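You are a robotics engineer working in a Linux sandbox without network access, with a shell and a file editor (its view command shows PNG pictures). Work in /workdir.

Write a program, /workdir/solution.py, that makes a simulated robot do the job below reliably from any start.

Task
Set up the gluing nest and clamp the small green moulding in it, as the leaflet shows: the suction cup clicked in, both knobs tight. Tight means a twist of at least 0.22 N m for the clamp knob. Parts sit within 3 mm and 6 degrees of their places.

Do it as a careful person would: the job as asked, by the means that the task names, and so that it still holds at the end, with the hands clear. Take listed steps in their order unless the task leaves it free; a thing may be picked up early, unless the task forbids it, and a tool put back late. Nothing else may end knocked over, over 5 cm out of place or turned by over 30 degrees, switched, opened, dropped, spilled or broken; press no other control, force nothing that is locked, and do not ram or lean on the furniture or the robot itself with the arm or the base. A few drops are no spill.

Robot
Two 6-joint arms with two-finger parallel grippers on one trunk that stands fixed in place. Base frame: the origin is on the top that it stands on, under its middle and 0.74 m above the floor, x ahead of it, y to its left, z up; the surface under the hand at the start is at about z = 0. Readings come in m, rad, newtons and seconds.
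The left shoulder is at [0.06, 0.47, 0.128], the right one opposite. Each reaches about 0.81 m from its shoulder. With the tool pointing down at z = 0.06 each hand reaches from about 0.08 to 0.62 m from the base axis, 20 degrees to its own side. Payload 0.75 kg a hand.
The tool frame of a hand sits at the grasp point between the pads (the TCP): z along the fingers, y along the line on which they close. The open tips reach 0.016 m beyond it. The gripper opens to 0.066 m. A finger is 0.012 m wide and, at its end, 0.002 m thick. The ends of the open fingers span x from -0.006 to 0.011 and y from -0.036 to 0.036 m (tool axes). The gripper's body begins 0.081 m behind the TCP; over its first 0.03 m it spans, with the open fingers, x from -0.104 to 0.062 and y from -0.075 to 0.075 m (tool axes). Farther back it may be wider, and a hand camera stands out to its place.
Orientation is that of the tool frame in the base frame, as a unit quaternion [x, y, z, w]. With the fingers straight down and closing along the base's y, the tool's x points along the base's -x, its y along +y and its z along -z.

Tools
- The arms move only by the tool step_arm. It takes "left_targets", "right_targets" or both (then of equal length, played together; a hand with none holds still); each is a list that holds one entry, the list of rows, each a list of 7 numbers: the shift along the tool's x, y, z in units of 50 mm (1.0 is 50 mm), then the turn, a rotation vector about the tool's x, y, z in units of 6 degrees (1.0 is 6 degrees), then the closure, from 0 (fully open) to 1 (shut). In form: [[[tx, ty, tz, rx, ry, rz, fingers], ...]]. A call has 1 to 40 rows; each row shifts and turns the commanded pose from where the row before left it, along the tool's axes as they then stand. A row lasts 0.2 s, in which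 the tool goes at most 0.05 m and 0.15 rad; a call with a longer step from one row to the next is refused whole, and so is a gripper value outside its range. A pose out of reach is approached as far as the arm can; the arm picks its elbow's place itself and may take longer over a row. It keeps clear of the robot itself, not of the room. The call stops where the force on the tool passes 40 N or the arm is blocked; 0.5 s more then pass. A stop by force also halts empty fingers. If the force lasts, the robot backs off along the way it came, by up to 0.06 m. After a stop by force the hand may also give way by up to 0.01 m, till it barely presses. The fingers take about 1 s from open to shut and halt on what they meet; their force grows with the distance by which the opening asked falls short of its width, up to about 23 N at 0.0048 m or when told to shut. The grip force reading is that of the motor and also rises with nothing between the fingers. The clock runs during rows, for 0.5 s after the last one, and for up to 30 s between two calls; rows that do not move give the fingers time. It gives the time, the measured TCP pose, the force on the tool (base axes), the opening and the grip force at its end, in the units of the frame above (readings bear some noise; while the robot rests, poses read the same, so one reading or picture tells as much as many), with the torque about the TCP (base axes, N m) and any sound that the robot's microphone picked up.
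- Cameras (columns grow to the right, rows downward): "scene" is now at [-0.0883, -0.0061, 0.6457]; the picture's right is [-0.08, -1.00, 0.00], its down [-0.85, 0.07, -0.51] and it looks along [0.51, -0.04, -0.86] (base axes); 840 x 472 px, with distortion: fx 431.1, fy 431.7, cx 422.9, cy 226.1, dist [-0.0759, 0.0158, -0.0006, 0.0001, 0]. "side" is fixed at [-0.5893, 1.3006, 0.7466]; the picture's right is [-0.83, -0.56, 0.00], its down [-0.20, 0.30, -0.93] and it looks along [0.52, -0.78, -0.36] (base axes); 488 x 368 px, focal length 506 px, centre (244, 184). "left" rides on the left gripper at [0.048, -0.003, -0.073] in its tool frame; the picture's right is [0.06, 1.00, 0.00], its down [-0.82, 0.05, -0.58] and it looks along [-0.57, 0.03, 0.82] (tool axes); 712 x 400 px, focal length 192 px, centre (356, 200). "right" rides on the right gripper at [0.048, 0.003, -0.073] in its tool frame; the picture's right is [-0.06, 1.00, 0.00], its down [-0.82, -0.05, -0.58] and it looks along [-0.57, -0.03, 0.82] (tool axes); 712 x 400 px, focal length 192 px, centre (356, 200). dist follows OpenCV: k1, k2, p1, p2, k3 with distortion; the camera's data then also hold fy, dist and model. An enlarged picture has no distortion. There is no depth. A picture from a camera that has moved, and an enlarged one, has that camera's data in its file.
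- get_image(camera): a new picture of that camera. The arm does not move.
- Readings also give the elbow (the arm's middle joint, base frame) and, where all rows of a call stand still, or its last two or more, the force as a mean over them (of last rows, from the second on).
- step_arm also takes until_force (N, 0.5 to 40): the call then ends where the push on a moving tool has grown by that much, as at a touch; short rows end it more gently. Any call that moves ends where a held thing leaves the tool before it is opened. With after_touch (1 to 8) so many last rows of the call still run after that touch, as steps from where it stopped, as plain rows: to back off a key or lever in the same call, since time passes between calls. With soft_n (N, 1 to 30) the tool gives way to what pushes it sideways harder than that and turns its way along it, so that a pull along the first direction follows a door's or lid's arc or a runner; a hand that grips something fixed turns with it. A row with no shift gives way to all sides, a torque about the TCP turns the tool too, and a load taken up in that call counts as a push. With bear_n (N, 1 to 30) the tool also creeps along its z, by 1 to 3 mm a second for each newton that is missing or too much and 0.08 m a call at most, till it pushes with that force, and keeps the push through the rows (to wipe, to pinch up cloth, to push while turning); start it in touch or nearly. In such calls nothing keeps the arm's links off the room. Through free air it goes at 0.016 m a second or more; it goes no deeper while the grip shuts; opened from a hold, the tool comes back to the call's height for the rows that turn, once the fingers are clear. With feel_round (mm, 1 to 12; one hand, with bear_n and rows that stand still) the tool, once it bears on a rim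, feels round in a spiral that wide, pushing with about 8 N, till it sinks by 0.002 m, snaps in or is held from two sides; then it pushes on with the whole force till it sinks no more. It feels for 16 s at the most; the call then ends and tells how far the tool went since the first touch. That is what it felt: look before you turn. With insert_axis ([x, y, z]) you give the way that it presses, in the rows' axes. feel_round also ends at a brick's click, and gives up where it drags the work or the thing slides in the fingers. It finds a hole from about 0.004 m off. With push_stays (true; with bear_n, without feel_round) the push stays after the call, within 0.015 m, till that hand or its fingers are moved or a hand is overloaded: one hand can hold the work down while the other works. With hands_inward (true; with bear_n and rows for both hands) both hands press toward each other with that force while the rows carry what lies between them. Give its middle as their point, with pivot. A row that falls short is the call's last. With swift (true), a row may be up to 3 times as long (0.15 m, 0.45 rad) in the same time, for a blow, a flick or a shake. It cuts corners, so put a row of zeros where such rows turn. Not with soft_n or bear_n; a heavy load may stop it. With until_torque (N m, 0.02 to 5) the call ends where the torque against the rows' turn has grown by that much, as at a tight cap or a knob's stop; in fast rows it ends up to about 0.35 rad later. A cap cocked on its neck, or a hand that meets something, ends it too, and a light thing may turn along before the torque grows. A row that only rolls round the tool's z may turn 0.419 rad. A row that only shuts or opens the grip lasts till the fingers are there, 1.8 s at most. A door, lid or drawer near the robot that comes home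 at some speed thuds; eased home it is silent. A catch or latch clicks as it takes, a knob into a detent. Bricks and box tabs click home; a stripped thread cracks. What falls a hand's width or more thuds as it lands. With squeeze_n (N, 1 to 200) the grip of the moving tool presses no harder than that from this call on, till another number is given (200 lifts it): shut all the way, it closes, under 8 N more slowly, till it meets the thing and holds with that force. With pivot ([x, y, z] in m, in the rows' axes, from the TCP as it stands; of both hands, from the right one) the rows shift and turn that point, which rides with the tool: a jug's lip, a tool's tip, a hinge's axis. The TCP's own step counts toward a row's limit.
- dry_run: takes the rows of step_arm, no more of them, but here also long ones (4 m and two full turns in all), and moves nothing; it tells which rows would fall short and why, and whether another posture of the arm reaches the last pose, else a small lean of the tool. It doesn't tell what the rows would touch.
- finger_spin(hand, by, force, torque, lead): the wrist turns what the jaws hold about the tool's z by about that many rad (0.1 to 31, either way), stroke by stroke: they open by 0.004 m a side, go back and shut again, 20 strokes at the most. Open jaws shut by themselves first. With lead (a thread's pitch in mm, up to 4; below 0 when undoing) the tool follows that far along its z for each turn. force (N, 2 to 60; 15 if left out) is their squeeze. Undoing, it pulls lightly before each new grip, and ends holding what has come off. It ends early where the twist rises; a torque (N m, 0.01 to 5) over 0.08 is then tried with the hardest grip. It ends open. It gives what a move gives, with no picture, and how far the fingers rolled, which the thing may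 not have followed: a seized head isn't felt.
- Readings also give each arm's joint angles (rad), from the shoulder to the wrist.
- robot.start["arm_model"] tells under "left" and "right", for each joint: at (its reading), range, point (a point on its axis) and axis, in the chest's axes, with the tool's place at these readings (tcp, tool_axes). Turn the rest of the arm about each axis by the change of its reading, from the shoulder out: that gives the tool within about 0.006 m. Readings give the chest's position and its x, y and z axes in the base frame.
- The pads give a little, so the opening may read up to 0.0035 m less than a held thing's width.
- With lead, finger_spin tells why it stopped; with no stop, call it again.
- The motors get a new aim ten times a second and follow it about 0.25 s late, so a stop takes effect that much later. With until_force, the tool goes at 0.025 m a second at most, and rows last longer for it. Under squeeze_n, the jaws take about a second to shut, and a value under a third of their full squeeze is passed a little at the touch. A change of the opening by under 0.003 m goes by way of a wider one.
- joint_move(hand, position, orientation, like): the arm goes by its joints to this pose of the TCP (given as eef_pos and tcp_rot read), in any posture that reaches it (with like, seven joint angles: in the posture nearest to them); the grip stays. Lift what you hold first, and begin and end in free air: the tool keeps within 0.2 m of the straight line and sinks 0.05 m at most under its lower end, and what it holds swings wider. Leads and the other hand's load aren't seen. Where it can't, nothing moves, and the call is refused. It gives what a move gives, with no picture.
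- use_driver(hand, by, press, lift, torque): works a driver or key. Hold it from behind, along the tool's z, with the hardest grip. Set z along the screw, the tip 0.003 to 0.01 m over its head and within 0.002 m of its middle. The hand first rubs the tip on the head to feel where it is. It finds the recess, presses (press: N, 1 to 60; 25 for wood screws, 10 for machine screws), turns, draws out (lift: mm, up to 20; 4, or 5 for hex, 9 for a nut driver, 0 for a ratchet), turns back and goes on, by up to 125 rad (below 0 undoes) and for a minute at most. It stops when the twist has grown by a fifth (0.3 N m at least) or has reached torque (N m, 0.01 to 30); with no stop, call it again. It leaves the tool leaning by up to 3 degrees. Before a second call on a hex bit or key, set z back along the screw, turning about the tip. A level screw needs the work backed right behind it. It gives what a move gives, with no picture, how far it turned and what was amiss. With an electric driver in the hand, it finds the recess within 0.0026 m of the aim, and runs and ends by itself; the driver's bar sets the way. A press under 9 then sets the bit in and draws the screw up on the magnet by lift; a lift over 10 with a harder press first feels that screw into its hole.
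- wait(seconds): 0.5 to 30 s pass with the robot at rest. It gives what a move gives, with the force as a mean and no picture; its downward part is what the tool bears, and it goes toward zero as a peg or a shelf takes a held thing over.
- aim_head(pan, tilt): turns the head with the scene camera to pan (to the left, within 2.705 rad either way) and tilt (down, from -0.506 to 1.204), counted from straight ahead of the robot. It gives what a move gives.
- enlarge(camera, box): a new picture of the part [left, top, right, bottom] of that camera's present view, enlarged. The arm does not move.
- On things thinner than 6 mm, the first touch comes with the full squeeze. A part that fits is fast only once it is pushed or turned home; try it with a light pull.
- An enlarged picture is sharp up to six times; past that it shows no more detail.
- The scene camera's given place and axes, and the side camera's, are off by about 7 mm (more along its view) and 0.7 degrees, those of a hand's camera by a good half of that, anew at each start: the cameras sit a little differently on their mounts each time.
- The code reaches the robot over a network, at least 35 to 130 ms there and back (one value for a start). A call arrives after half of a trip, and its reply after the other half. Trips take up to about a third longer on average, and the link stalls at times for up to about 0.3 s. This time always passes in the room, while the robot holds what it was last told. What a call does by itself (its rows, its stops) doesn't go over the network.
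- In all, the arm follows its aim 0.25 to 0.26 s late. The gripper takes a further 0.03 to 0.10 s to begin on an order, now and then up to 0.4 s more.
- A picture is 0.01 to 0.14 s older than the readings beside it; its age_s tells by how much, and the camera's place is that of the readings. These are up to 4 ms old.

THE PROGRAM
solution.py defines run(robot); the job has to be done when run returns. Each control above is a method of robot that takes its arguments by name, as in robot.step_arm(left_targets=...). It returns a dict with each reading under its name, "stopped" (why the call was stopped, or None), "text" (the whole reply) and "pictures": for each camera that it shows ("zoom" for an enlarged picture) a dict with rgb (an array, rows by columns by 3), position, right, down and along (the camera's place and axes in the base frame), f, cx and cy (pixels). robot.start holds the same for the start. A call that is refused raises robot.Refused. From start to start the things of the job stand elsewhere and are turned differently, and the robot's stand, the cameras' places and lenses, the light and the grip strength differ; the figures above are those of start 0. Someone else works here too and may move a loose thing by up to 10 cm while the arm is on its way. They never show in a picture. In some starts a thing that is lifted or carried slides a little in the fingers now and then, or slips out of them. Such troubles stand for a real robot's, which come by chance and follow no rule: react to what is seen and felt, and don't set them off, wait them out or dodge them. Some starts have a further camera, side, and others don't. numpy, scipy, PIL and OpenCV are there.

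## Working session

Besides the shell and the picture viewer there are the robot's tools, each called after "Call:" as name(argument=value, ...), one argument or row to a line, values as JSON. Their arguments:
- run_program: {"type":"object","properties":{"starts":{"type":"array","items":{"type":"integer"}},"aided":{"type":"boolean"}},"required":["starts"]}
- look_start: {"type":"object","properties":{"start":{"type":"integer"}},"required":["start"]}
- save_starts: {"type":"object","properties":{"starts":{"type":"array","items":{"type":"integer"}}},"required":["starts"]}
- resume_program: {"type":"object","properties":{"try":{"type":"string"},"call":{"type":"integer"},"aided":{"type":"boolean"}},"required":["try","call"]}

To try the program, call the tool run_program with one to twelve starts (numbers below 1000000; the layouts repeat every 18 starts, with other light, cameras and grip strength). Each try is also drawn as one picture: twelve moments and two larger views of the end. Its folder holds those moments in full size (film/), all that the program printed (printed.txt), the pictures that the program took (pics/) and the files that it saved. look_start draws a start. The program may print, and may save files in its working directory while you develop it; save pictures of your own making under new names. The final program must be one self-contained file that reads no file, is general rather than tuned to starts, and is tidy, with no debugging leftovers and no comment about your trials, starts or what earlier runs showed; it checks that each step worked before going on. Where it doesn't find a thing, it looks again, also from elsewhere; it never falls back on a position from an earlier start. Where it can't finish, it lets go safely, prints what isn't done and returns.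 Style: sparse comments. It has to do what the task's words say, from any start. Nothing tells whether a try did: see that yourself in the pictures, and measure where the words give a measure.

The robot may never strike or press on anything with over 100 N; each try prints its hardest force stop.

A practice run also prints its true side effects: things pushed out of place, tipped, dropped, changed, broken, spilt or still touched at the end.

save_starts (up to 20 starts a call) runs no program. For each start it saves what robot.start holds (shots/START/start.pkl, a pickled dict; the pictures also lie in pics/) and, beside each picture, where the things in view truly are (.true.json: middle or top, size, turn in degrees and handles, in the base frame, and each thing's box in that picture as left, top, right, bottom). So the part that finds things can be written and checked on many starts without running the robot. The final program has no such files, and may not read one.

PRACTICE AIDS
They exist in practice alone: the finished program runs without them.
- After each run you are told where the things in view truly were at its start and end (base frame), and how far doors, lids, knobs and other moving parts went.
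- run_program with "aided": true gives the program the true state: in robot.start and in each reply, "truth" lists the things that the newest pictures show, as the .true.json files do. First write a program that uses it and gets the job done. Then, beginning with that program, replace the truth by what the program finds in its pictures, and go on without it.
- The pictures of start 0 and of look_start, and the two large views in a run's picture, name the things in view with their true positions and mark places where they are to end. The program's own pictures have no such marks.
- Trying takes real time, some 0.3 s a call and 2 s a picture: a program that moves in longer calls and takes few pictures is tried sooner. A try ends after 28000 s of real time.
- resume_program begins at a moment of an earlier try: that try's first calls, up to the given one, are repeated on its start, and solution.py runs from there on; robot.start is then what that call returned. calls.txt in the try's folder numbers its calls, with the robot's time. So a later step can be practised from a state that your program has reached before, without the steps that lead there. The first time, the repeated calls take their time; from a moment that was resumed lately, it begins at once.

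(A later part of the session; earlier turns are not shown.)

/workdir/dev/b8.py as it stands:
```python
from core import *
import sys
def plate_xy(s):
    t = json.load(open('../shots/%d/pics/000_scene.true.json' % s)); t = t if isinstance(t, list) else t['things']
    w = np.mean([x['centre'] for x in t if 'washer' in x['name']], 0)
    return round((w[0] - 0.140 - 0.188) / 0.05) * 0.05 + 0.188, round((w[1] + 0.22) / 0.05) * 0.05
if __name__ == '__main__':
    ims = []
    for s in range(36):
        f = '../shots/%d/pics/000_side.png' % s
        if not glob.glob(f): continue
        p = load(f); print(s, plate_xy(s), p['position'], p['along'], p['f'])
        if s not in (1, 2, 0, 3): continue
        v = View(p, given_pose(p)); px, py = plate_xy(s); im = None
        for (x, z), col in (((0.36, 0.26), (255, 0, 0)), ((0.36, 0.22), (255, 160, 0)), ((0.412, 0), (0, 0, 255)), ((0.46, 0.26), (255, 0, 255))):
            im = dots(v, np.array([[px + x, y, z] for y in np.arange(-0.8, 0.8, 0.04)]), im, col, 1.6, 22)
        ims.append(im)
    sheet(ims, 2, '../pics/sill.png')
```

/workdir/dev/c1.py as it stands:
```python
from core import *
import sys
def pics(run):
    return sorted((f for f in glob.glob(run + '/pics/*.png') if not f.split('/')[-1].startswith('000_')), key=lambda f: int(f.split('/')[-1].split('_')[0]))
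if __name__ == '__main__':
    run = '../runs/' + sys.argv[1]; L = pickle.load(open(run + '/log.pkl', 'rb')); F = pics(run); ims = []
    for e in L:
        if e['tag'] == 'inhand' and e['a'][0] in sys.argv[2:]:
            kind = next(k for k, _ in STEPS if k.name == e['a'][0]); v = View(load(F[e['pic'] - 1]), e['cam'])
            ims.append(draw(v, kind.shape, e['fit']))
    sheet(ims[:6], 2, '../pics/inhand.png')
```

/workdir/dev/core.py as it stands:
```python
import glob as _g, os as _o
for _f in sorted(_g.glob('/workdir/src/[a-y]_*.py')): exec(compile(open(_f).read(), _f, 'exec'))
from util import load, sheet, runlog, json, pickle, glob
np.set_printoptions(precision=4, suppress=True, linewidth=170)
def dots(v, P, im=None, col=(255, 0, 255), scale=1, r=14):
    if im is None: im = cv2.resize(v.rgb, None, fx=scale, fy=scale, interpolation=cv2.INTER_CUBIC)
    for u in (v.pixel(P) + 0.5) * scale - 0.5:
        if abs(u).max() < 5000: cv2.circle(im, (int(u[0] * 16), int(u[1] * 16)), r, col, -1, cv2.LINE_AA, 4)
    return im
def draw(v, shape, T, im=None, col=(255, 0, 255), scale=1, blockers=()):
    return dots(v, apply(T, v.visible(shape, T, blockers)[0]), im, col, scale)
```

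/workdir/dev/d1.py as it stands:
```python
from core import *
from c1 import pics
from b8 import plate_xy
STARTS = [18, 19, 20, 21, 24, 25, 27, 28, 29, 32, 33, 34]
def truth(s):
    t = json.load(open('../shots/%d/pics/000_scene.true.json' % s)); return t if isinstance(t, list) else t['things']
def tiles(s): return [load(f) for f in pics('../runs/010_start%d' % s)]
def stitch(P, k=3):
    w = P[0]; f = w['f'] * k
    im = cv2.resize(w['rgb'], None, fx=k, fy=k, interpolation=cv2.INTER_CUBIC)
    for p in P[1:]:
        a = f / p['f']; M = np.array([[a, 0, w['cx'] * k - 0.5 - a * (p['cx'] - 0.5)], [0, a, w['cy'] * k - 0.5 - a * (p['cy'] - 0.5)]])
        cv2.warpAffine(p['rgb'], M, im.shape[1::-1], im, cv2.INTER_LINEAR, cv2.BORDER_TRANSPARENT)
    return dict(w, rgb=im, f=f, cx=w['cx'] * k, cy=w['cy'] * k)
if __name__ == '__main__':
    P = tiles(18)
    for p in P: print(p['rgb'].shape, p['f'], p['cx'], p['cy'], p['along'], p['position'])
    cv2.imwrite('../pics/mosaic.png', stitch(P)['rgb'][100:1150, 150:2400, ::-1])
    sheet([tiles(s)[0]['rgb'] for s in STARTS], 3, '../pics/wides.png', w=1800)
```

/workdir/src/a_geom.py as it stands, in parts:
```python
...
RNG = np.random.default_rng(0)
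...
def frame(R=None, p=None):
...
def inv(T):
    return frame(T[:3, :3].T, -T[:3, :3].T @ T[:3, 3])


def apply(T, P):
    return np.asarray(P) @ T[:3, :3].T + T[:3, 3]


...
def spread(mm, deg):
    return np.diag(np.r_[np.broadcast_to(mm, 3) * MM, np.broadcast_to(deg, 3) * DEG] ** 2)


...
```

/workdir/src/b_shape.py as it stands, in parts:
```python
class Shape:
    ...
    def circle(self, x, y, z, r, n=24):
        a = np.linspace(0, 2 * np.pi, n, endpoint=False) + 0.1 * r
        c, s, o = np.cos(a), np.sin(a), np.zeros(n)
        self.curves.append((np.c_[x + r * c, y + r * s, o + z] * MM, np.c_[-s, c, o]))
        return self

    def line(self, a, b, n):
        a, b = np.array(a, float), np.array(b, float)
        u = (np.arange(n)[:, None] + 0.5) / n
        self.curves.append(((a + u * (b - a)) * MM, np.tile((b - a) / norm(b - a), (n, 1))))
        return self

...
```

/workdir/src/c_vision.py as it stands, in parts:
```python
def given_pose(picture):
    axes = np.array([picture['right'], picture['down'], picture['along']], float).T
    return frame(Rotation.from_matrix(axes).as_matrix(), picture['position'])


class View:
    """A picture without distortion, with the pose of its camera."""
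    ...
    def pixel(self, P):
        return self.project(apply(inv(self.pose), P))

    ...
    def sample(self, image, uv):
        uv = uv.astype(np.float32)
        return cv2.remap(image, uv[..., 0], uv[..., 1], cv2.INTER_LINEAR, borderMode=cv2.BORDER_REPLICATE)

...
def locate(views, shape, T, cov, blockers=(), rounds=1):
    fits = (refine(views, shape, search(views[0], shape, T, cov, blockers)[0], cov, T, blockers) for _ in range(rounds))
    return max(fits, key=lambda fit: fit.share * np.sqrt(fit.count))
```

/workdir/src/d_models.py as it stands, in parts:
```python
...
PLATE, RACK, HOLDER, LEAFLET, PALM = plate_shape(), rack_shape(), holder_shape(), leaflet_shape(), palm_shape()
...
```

View /workdir/pics/mosaic.png

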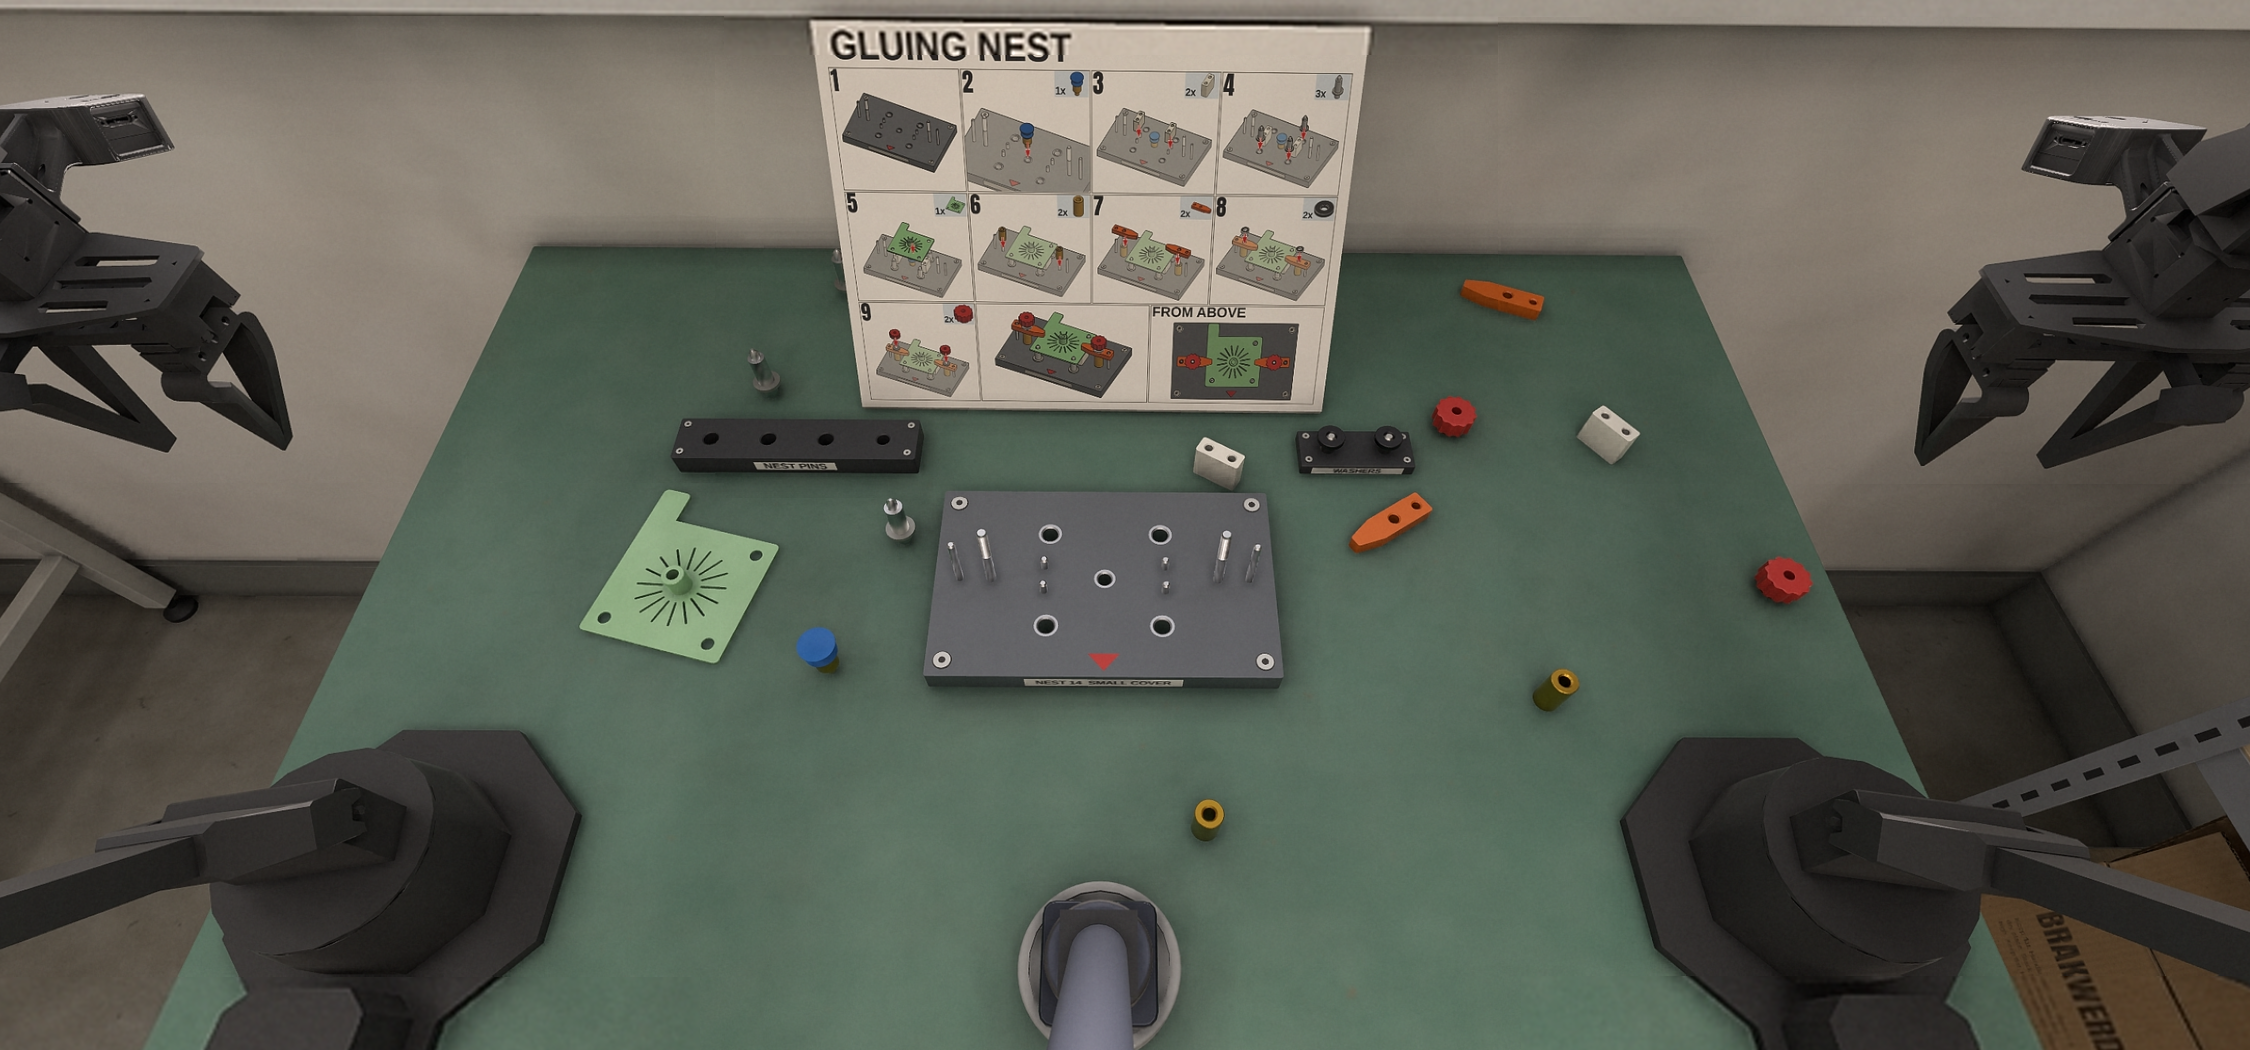

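View /workdir/pics/wides.png

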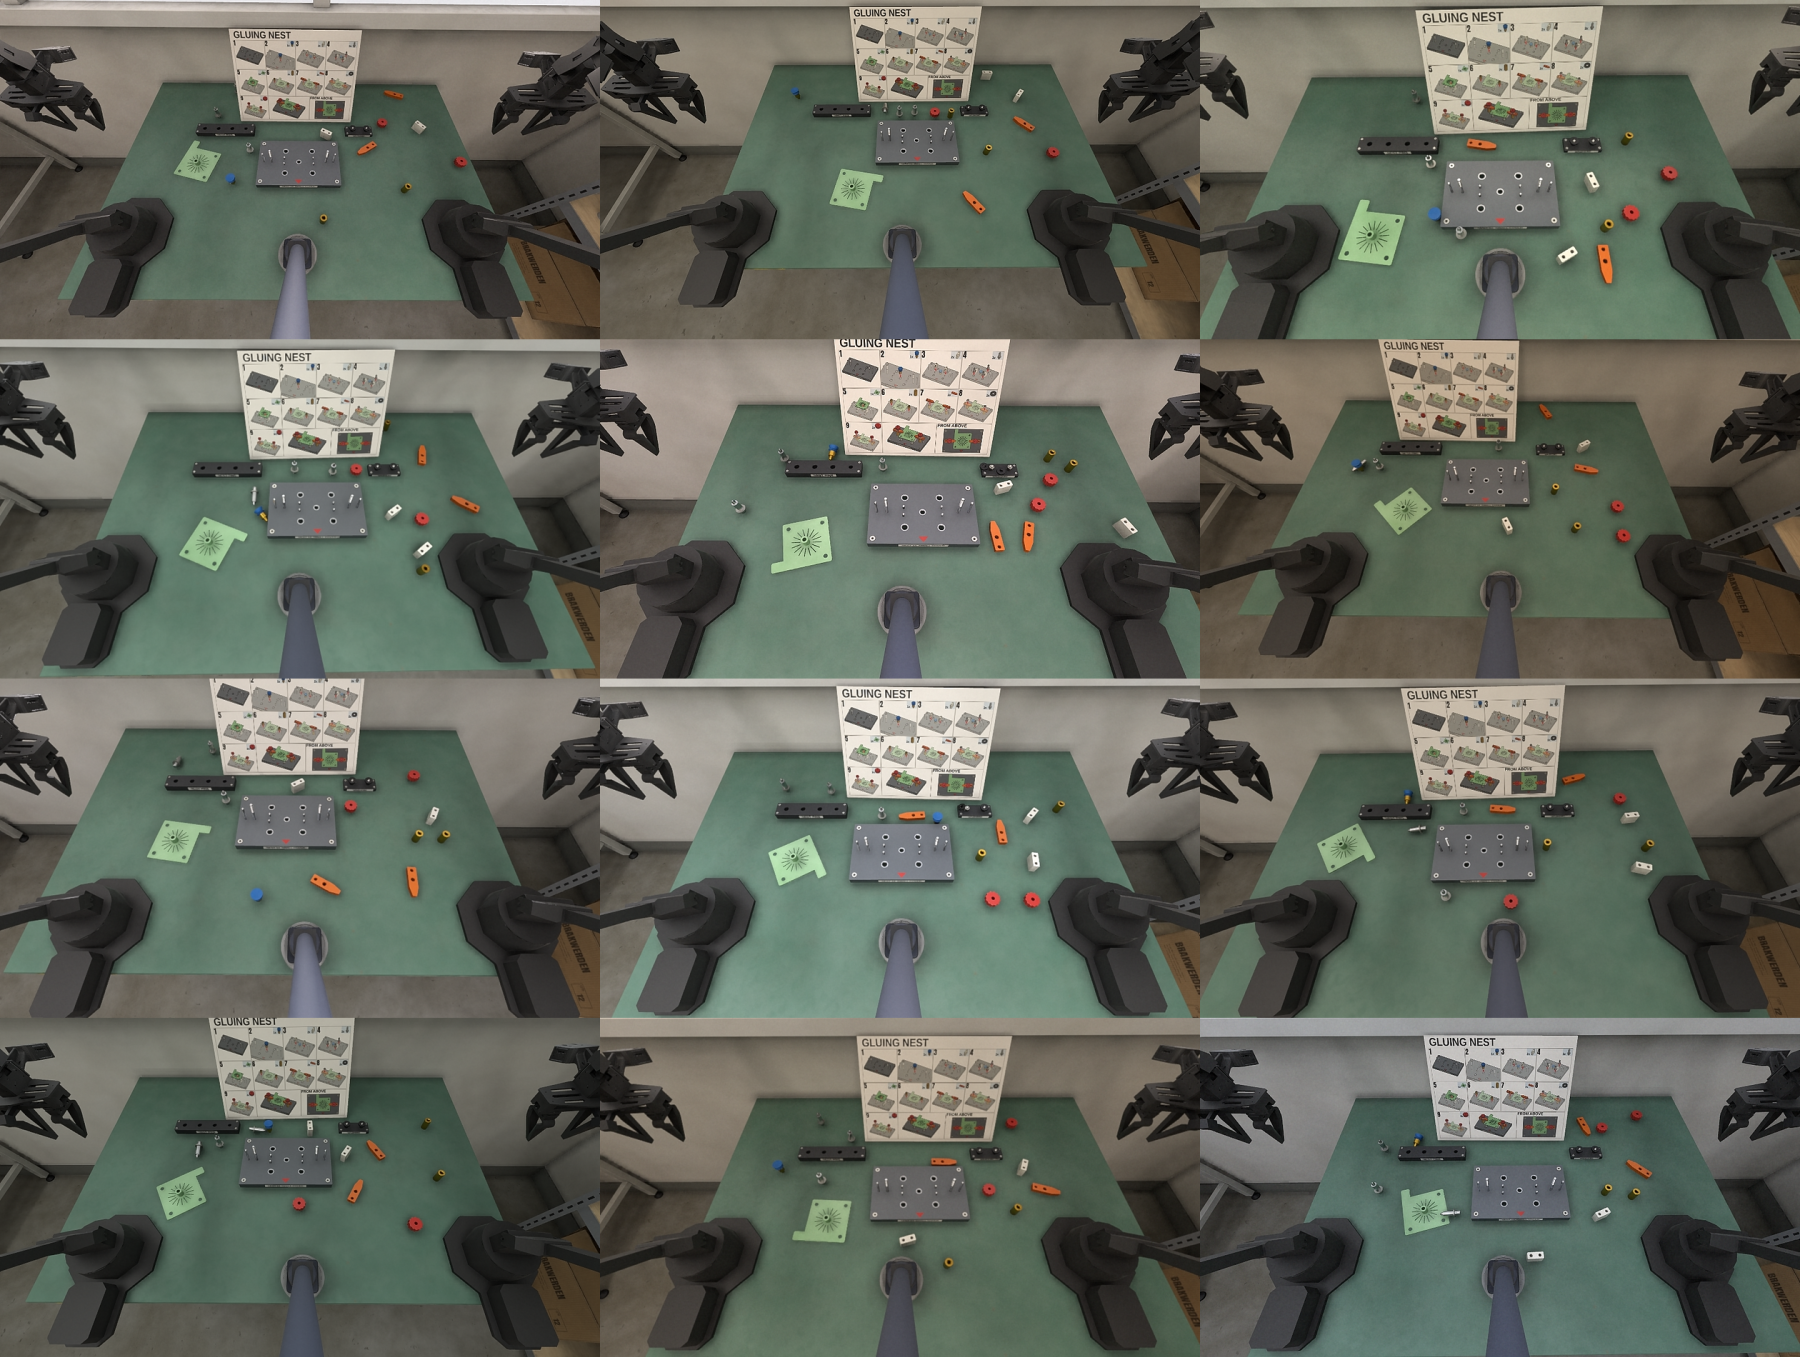

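```bash
cd /workdir/dev; cat > d2.py <<'E'
from d1 import *
import matplotlib
E
python3 -c "import matplotlib" 2>&1; cat > d2.py <<'E'
from d1 import *
rows = {}
im = np.full((900, 1400, 3), 255, np.uint8)
COL = {'cup': (0, 60, 255), 'block': (120, 120, 120), 'pin': (255, 0, 255), 'moulding': (0, 220, 0), 'spacer': (170, 150, 0), 'strap': (255, 120, 0), 'washer': (0, 0, 0), 'knob': (220, 0, 0), 'table': (0, 120, 100), 'plate': (0, 200, 255)}
for s in STARTS:
    p = stitch(tiles(s)); v = View(p, given_pose(p)); px, py = plate_xy(s); T = frame(p=[px, py, 0.02])
    fit = locate([v], PLATE, T, spread(10, 0.8), rounds=2); v.pose = T @ inv(fit.pose) @ v.pose
    g = np.array([[x, y, 0] for x in np.arange(0.05, px + 0.35, 0.01) for y in np.arange(-0.35, 0.35, 0.01) if x < px + 0.17 or abs(y) > 0.33])
    rgb = cv2.GaussianBlur(v.rgb.astype(np.float32), (0, 0), 1.2)
    c = v.sample(rgb, v.pixel(g)[None])[0]; table = np.median(c, 0); print(s, '%.2f' % fit.share, table, np.log(table / table[1]))
    def plot(c, name):
        t = np.log((c + 6) / (table + 6))
        for r, g_, b in t:
            cv2.circle(im, (int(250 + 280 * (r - g_)), int(330 - 280 * (b - g_))), 1, COL[name], -1)
            cv2.circle(im, (int(950 + 280 * (r - g_)), int(450 - 280 * (g_))), 1, COL[name], -1)
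    plot(c[::8], 'table'); plot(v.sample(rgb, v.pixel(apply(T, RNG.uniform(-1, 1, (60, 3)) * [0.07, 0.03, 0]))[None])[0], 'plate')
    for t in truth(s):
        n = next((k for k in COL if k in t['name']), None)
        if n:
            r = {'moulding': [0.03, 0.03, 0], 'cup': [0.005, 0.005, 0.015], 'pin': [0.003, 0.003, 0.01], 'spacer': [0.004, 0.004, 0.012]}.get(n, [0.004] * 3)
            plot(v.sample(rgb, v.pixel(t['centre'] + RNG.uniform(-1, 1, (40, 3)) * r)[None])[0], n)
for k in np.arange(-1, 1.6, 0.5):
    cv2.line(im, (int(250 + 280 * k), 0), (int(250 + 280 * k), 900), (200, 200, 200)); cv2.line(im, (0, int(330 - 280 * k)), (690, int(330 - 280 * k)), (200, 200, 200)); cv2.line(im, (0, int(330 + 280 * k)), (690, int(330 + 280 * k)), (200, 200, 200))
    cv2.line(im, (int(950 + 280 * k), 0), (int(950 + 280 * k), 900), (200, 200, 200)); cv2.line(im, (710, int(450 - 280 * k)), (1400, int(450 - 280 * k)), (200, 200, 200)); cv2.line(im, (710, int(450 + 280 * k)), (1400, int(450 + 280 * k)), (200, 200, 200))
cv2.imwrite('../pics/colours.png', im[:, :, ::-1])
E
python3 d2.py
```

```text
Traceback (most recent call last):
  File "<string>", line 1, in <module>
    import matplotlib
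ModuleNotFoundError: No module named 'matplotlib'
18 0.89 [86.141  99.7017 90.3891] [-0.1462  0.     -0.0981]
19 0.90 [ 88.9241 105.1152  91.4881] [-0.1673  0.     -0.1388]
20 0.88 [ 96.5293 115.9227  97.4716] [-0.1831  0.     -0.1734]
21 0.88 [ 94.7873 115.0325 103.8297] [-0.1936  0.     -0.1025]
24 0.91 [106.5445 122.5968 111.4223] [-0.1403  0.     -0.0956]
25 0.90 [86.2624 96.7827 80.3613] [-0.1151  0.     -0.1859]
27 0.91 [ 96.3966 114.7442 103.6148] [-0.1742  0.     -0.102 ]
28 0.89 [107.8208 129.4476 120.2455] [-0.1828  0.     -0.0737]
29 0.90 [ 85.3695 100.529   88.7367] [-0.1635  0.     -0.1248]
32 0.89 [77.7206 95.5183 85.9282] [-0.2062  0.     -0.1058]
33 0.88 [84.9983 99.0572 85.1165] [-0.1531  0.     -0.1517]
34 0.88 [ 83.0486 103.6658  98.1171] [-0.2217  0.     -0.055 ]
```

View /workdir/pics/colours.png

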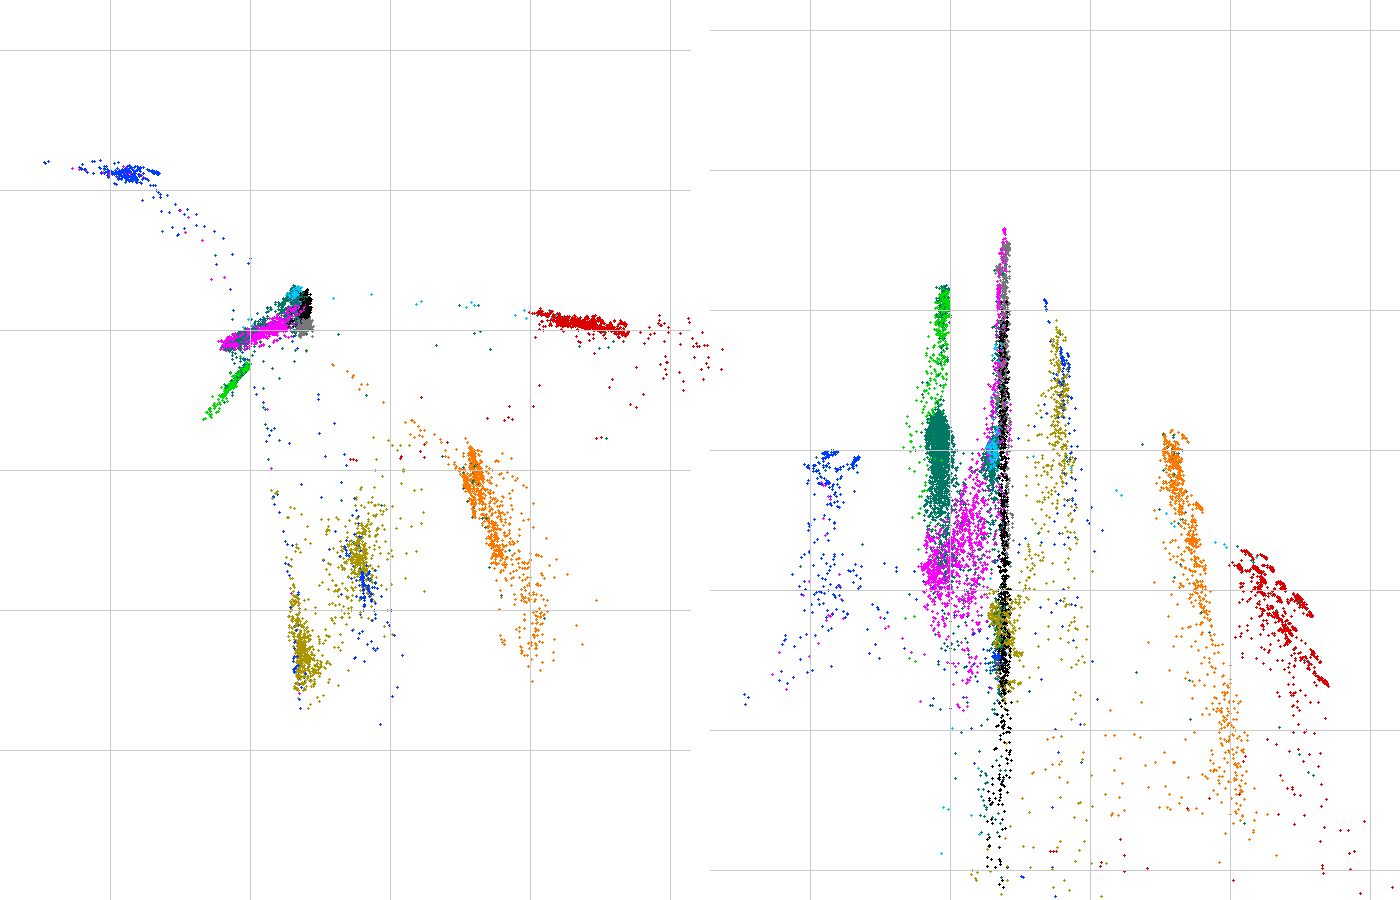

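```bash
cd /workdir && ls -la . src dev && wc -l src/* dev/*
```

```text
.:
total 96
drwxr-xr-x  9 agent agent  4096 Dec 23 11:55 .
drwxr-xr-x 22 root  root   4096 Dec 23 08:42 ..
drwxr-xr-x  2 agent agent  4096 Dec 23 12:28 __pycache__
drwxr-xr-x  2 agent agent  4096 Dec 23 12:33 dev
-rw-r--r--  1 agent agent   629 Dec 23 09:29 listtruth.py
drwxr-xr-x  2 agent agent  4096 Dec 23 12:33 pics
drwxr-xr-x 28 agent agent  4096 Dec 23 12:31 runs
drwxr-xr-x 38 agent agent  4096 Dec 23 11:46 shots
-rw-r--r--  1 agent agent 49706 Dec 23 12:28 solution.py
drwxr-xr-x  2 agent agent  4096 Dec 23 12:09 src
drwxr-xr-x  3 agent agent  4096 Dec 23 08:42 start0

dev:
total 312
drwxr-xr-x 2 agent agent  4096 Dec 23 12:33 .
drwxr-xr-x 9 agent agent  4096 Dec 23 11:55 ..
-rw-r--r-- 1 agent agent  1914 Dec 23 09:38 a1.py
-rw-r--r-- 1 agent agent   665 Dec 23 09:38 a2.py
-rw-r--r-- 1 agent agent   937 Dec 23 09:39 a3.py
-rw-r--r-- 1 agent agent   525 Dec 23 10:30 a4.py
-rw-r--r-- 1 agent agent  1031 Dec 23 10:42 a5.py
-rw-r--r-- 1 agent agent  1182 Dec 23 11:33 a6.py
-rw-r--r-- 1 agent agent  2329 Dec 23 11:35 a7.py
-rw-r--r-- 1 agent agent  1046 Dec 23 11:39 a8.py
-rw-r--r-- 1 agent agent  1939 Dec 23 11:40 a9.py
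-rw-r--r-- 1 agent agent  2752 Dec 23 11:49 b1.py
-rw-r--r-- 1 agent agent   618 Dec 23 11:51 b2.py
-rw-r--r-- 1 agent agent  1662 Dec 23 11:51 b3.py
-rw-r--r-- 1 agent agent   888 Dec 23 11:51 b4.py
-rw-r--r-- 1 agent agent   513 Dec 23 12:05 b5.py
-rw-r--r-- 1 agent agent  1274 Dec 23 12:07 b6.py
-rw-r--r-- 1 agent agent   612 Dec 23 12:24 b7.py
-rw-r--r-- 1 agent agent   985 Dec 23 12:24 b8.py
-rw-r--r-- 1 agent agent   491 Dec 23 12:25 b9.py
-rw-r--r-- 1 agent agent  2204 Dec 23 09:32 base0.py
-rw-r--r-- 1 agent agent   624 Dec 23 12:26 c1.py
-rw-r--r-- 1 agent agent  2981 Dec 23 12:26 c2.py
-rw-r--r-- 1 agent agent 95837 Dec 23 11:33 cal.pkl
-rw-r--r-- 1 agent agent   725 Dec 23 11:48 core.py
-rw-r--r-- 1 agent agent  1071 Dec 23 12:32 d1.py
-rw-r--r-- 1 agent agent  2239 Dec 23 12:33 d2.py
-rw-r--r-- 1 agent agent  1318 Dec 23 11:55 devlog.py
-rw-r--r-- 1 agent agent  1829 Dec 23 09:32 e1.py
-rw-r--r-- 1 agent agent  2615 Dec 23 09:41 e2.py
-rw-r--r-- 1 agent agent  2593 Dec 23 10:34 e3.py
-rw-r--r-- 1 agent agent  2293 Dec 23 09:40 g1.py
-rw-r--r-- 1 agent agent  3244 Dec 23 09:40 g2.py
-rw-r--r-- 1 agent agent  2300 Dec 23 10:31 g3.py
-rw-r--r-- 1 agent agent  2001 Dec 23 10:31 g4.py
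-rw-r--r-- 1 agent agent  7484 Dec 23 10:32 g5.py
-rw-r--r-- 1 agent agent  1593 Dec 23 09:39 kin0.py
-rwxr-xr-x 1 agent agent   154 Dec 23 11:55 mk.sh
-rw-r--r-- 1 agent agent 12352 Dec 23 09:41 plate_fit.pkl
-rw-r--r-- 1 agent agent 11479 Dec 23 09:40 plate_init.pkl
-rw-r--r-- 1 agent agent    13 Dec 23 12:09 todo.py
-rw-r--r-- 1 agent agent  1580 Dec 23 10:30 util.py
-rw-r--r-- 1 agent agent 12074 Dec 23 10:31 v0.py
-rw-r--r-- 1 agent agent 11880 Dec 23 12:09 x1.py
-rw-r--r-- 1 agent agent   460 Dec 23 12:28 x2.py

src:
total 68
drwxr-xr-x 2 agent agent  4096 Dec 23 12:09 .
drwxr-xr-x 9 agent agent  4096 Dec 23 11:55 ..
-rw-r--r-- 1 agent agent  2156 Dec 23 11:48 a_geom.py
-rw-r--r-- 1 agent agent  6322 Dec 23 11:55 b_shape.py
-rw-r--r-- 1 agent agent  7337 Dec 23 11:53 c_vision.py
-rw-r--r-- 1 agent agent  7013 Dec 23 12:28 d_models.py
-rw-r--r-- 1 agent agent 12755 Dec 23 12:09 e_arm.py
-rw-r--r-- 1 agent agent  4847 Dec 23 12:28 f_parts.py
-rw-r--r-- 1 agent agent  7498 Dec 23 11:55 g_plan.py
    98 src/a_geom.py
   126 src/b_shape.py
   144 src/c_vision.py
   156 src/d_models.py
   253 src/e_arm.py
   100 src/f_parts.py
   151 src/g_plan.py
    18 dev/a1.py
    10 dev/a2.py
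    15 dev/a3.py
    10 dev/a4.py
    12 dev/a5.py
    18 dev/a6.py
    41 dev/a7.py
    17 dev/a8.py
    29 dev/a9.py
    33 dev/b1.py
    11 dev/b2.py
    25 dev/b3.py
    15 dev/b4.py
     6 dev/b5.py
    17 dev/b6.py
     8 dev/b7.py
    18 dev/b8.py
    10 dev/b9.py
    38 dev/base0.py
    11 dev/c1.py
    46 dev/c2.py
   240 dev/cal.pkl
    11 dev/core.py
    19 dev/d1.py
    25 dev/d2.py
    24 dev/devlog.py
    31 dev/e1.py
    46 dev/e2.py
    42 dev/e3.py
    43 dev/g1.py
    41 dev/g2.py
    38 dev/g3.py
    31 dev/g4.py
    97 dev/g5.py
    26 dev/kin0.py
     3 dev/mk.sh
    52 dev/plate_fit.pkl
    17 dev/plate_init.pkl
     1 dev/todo.py
    30 dev/util.py
   185 dev/v0.py
   202 dev/x1.py
    12 dev/x2.py
  2652 total
```

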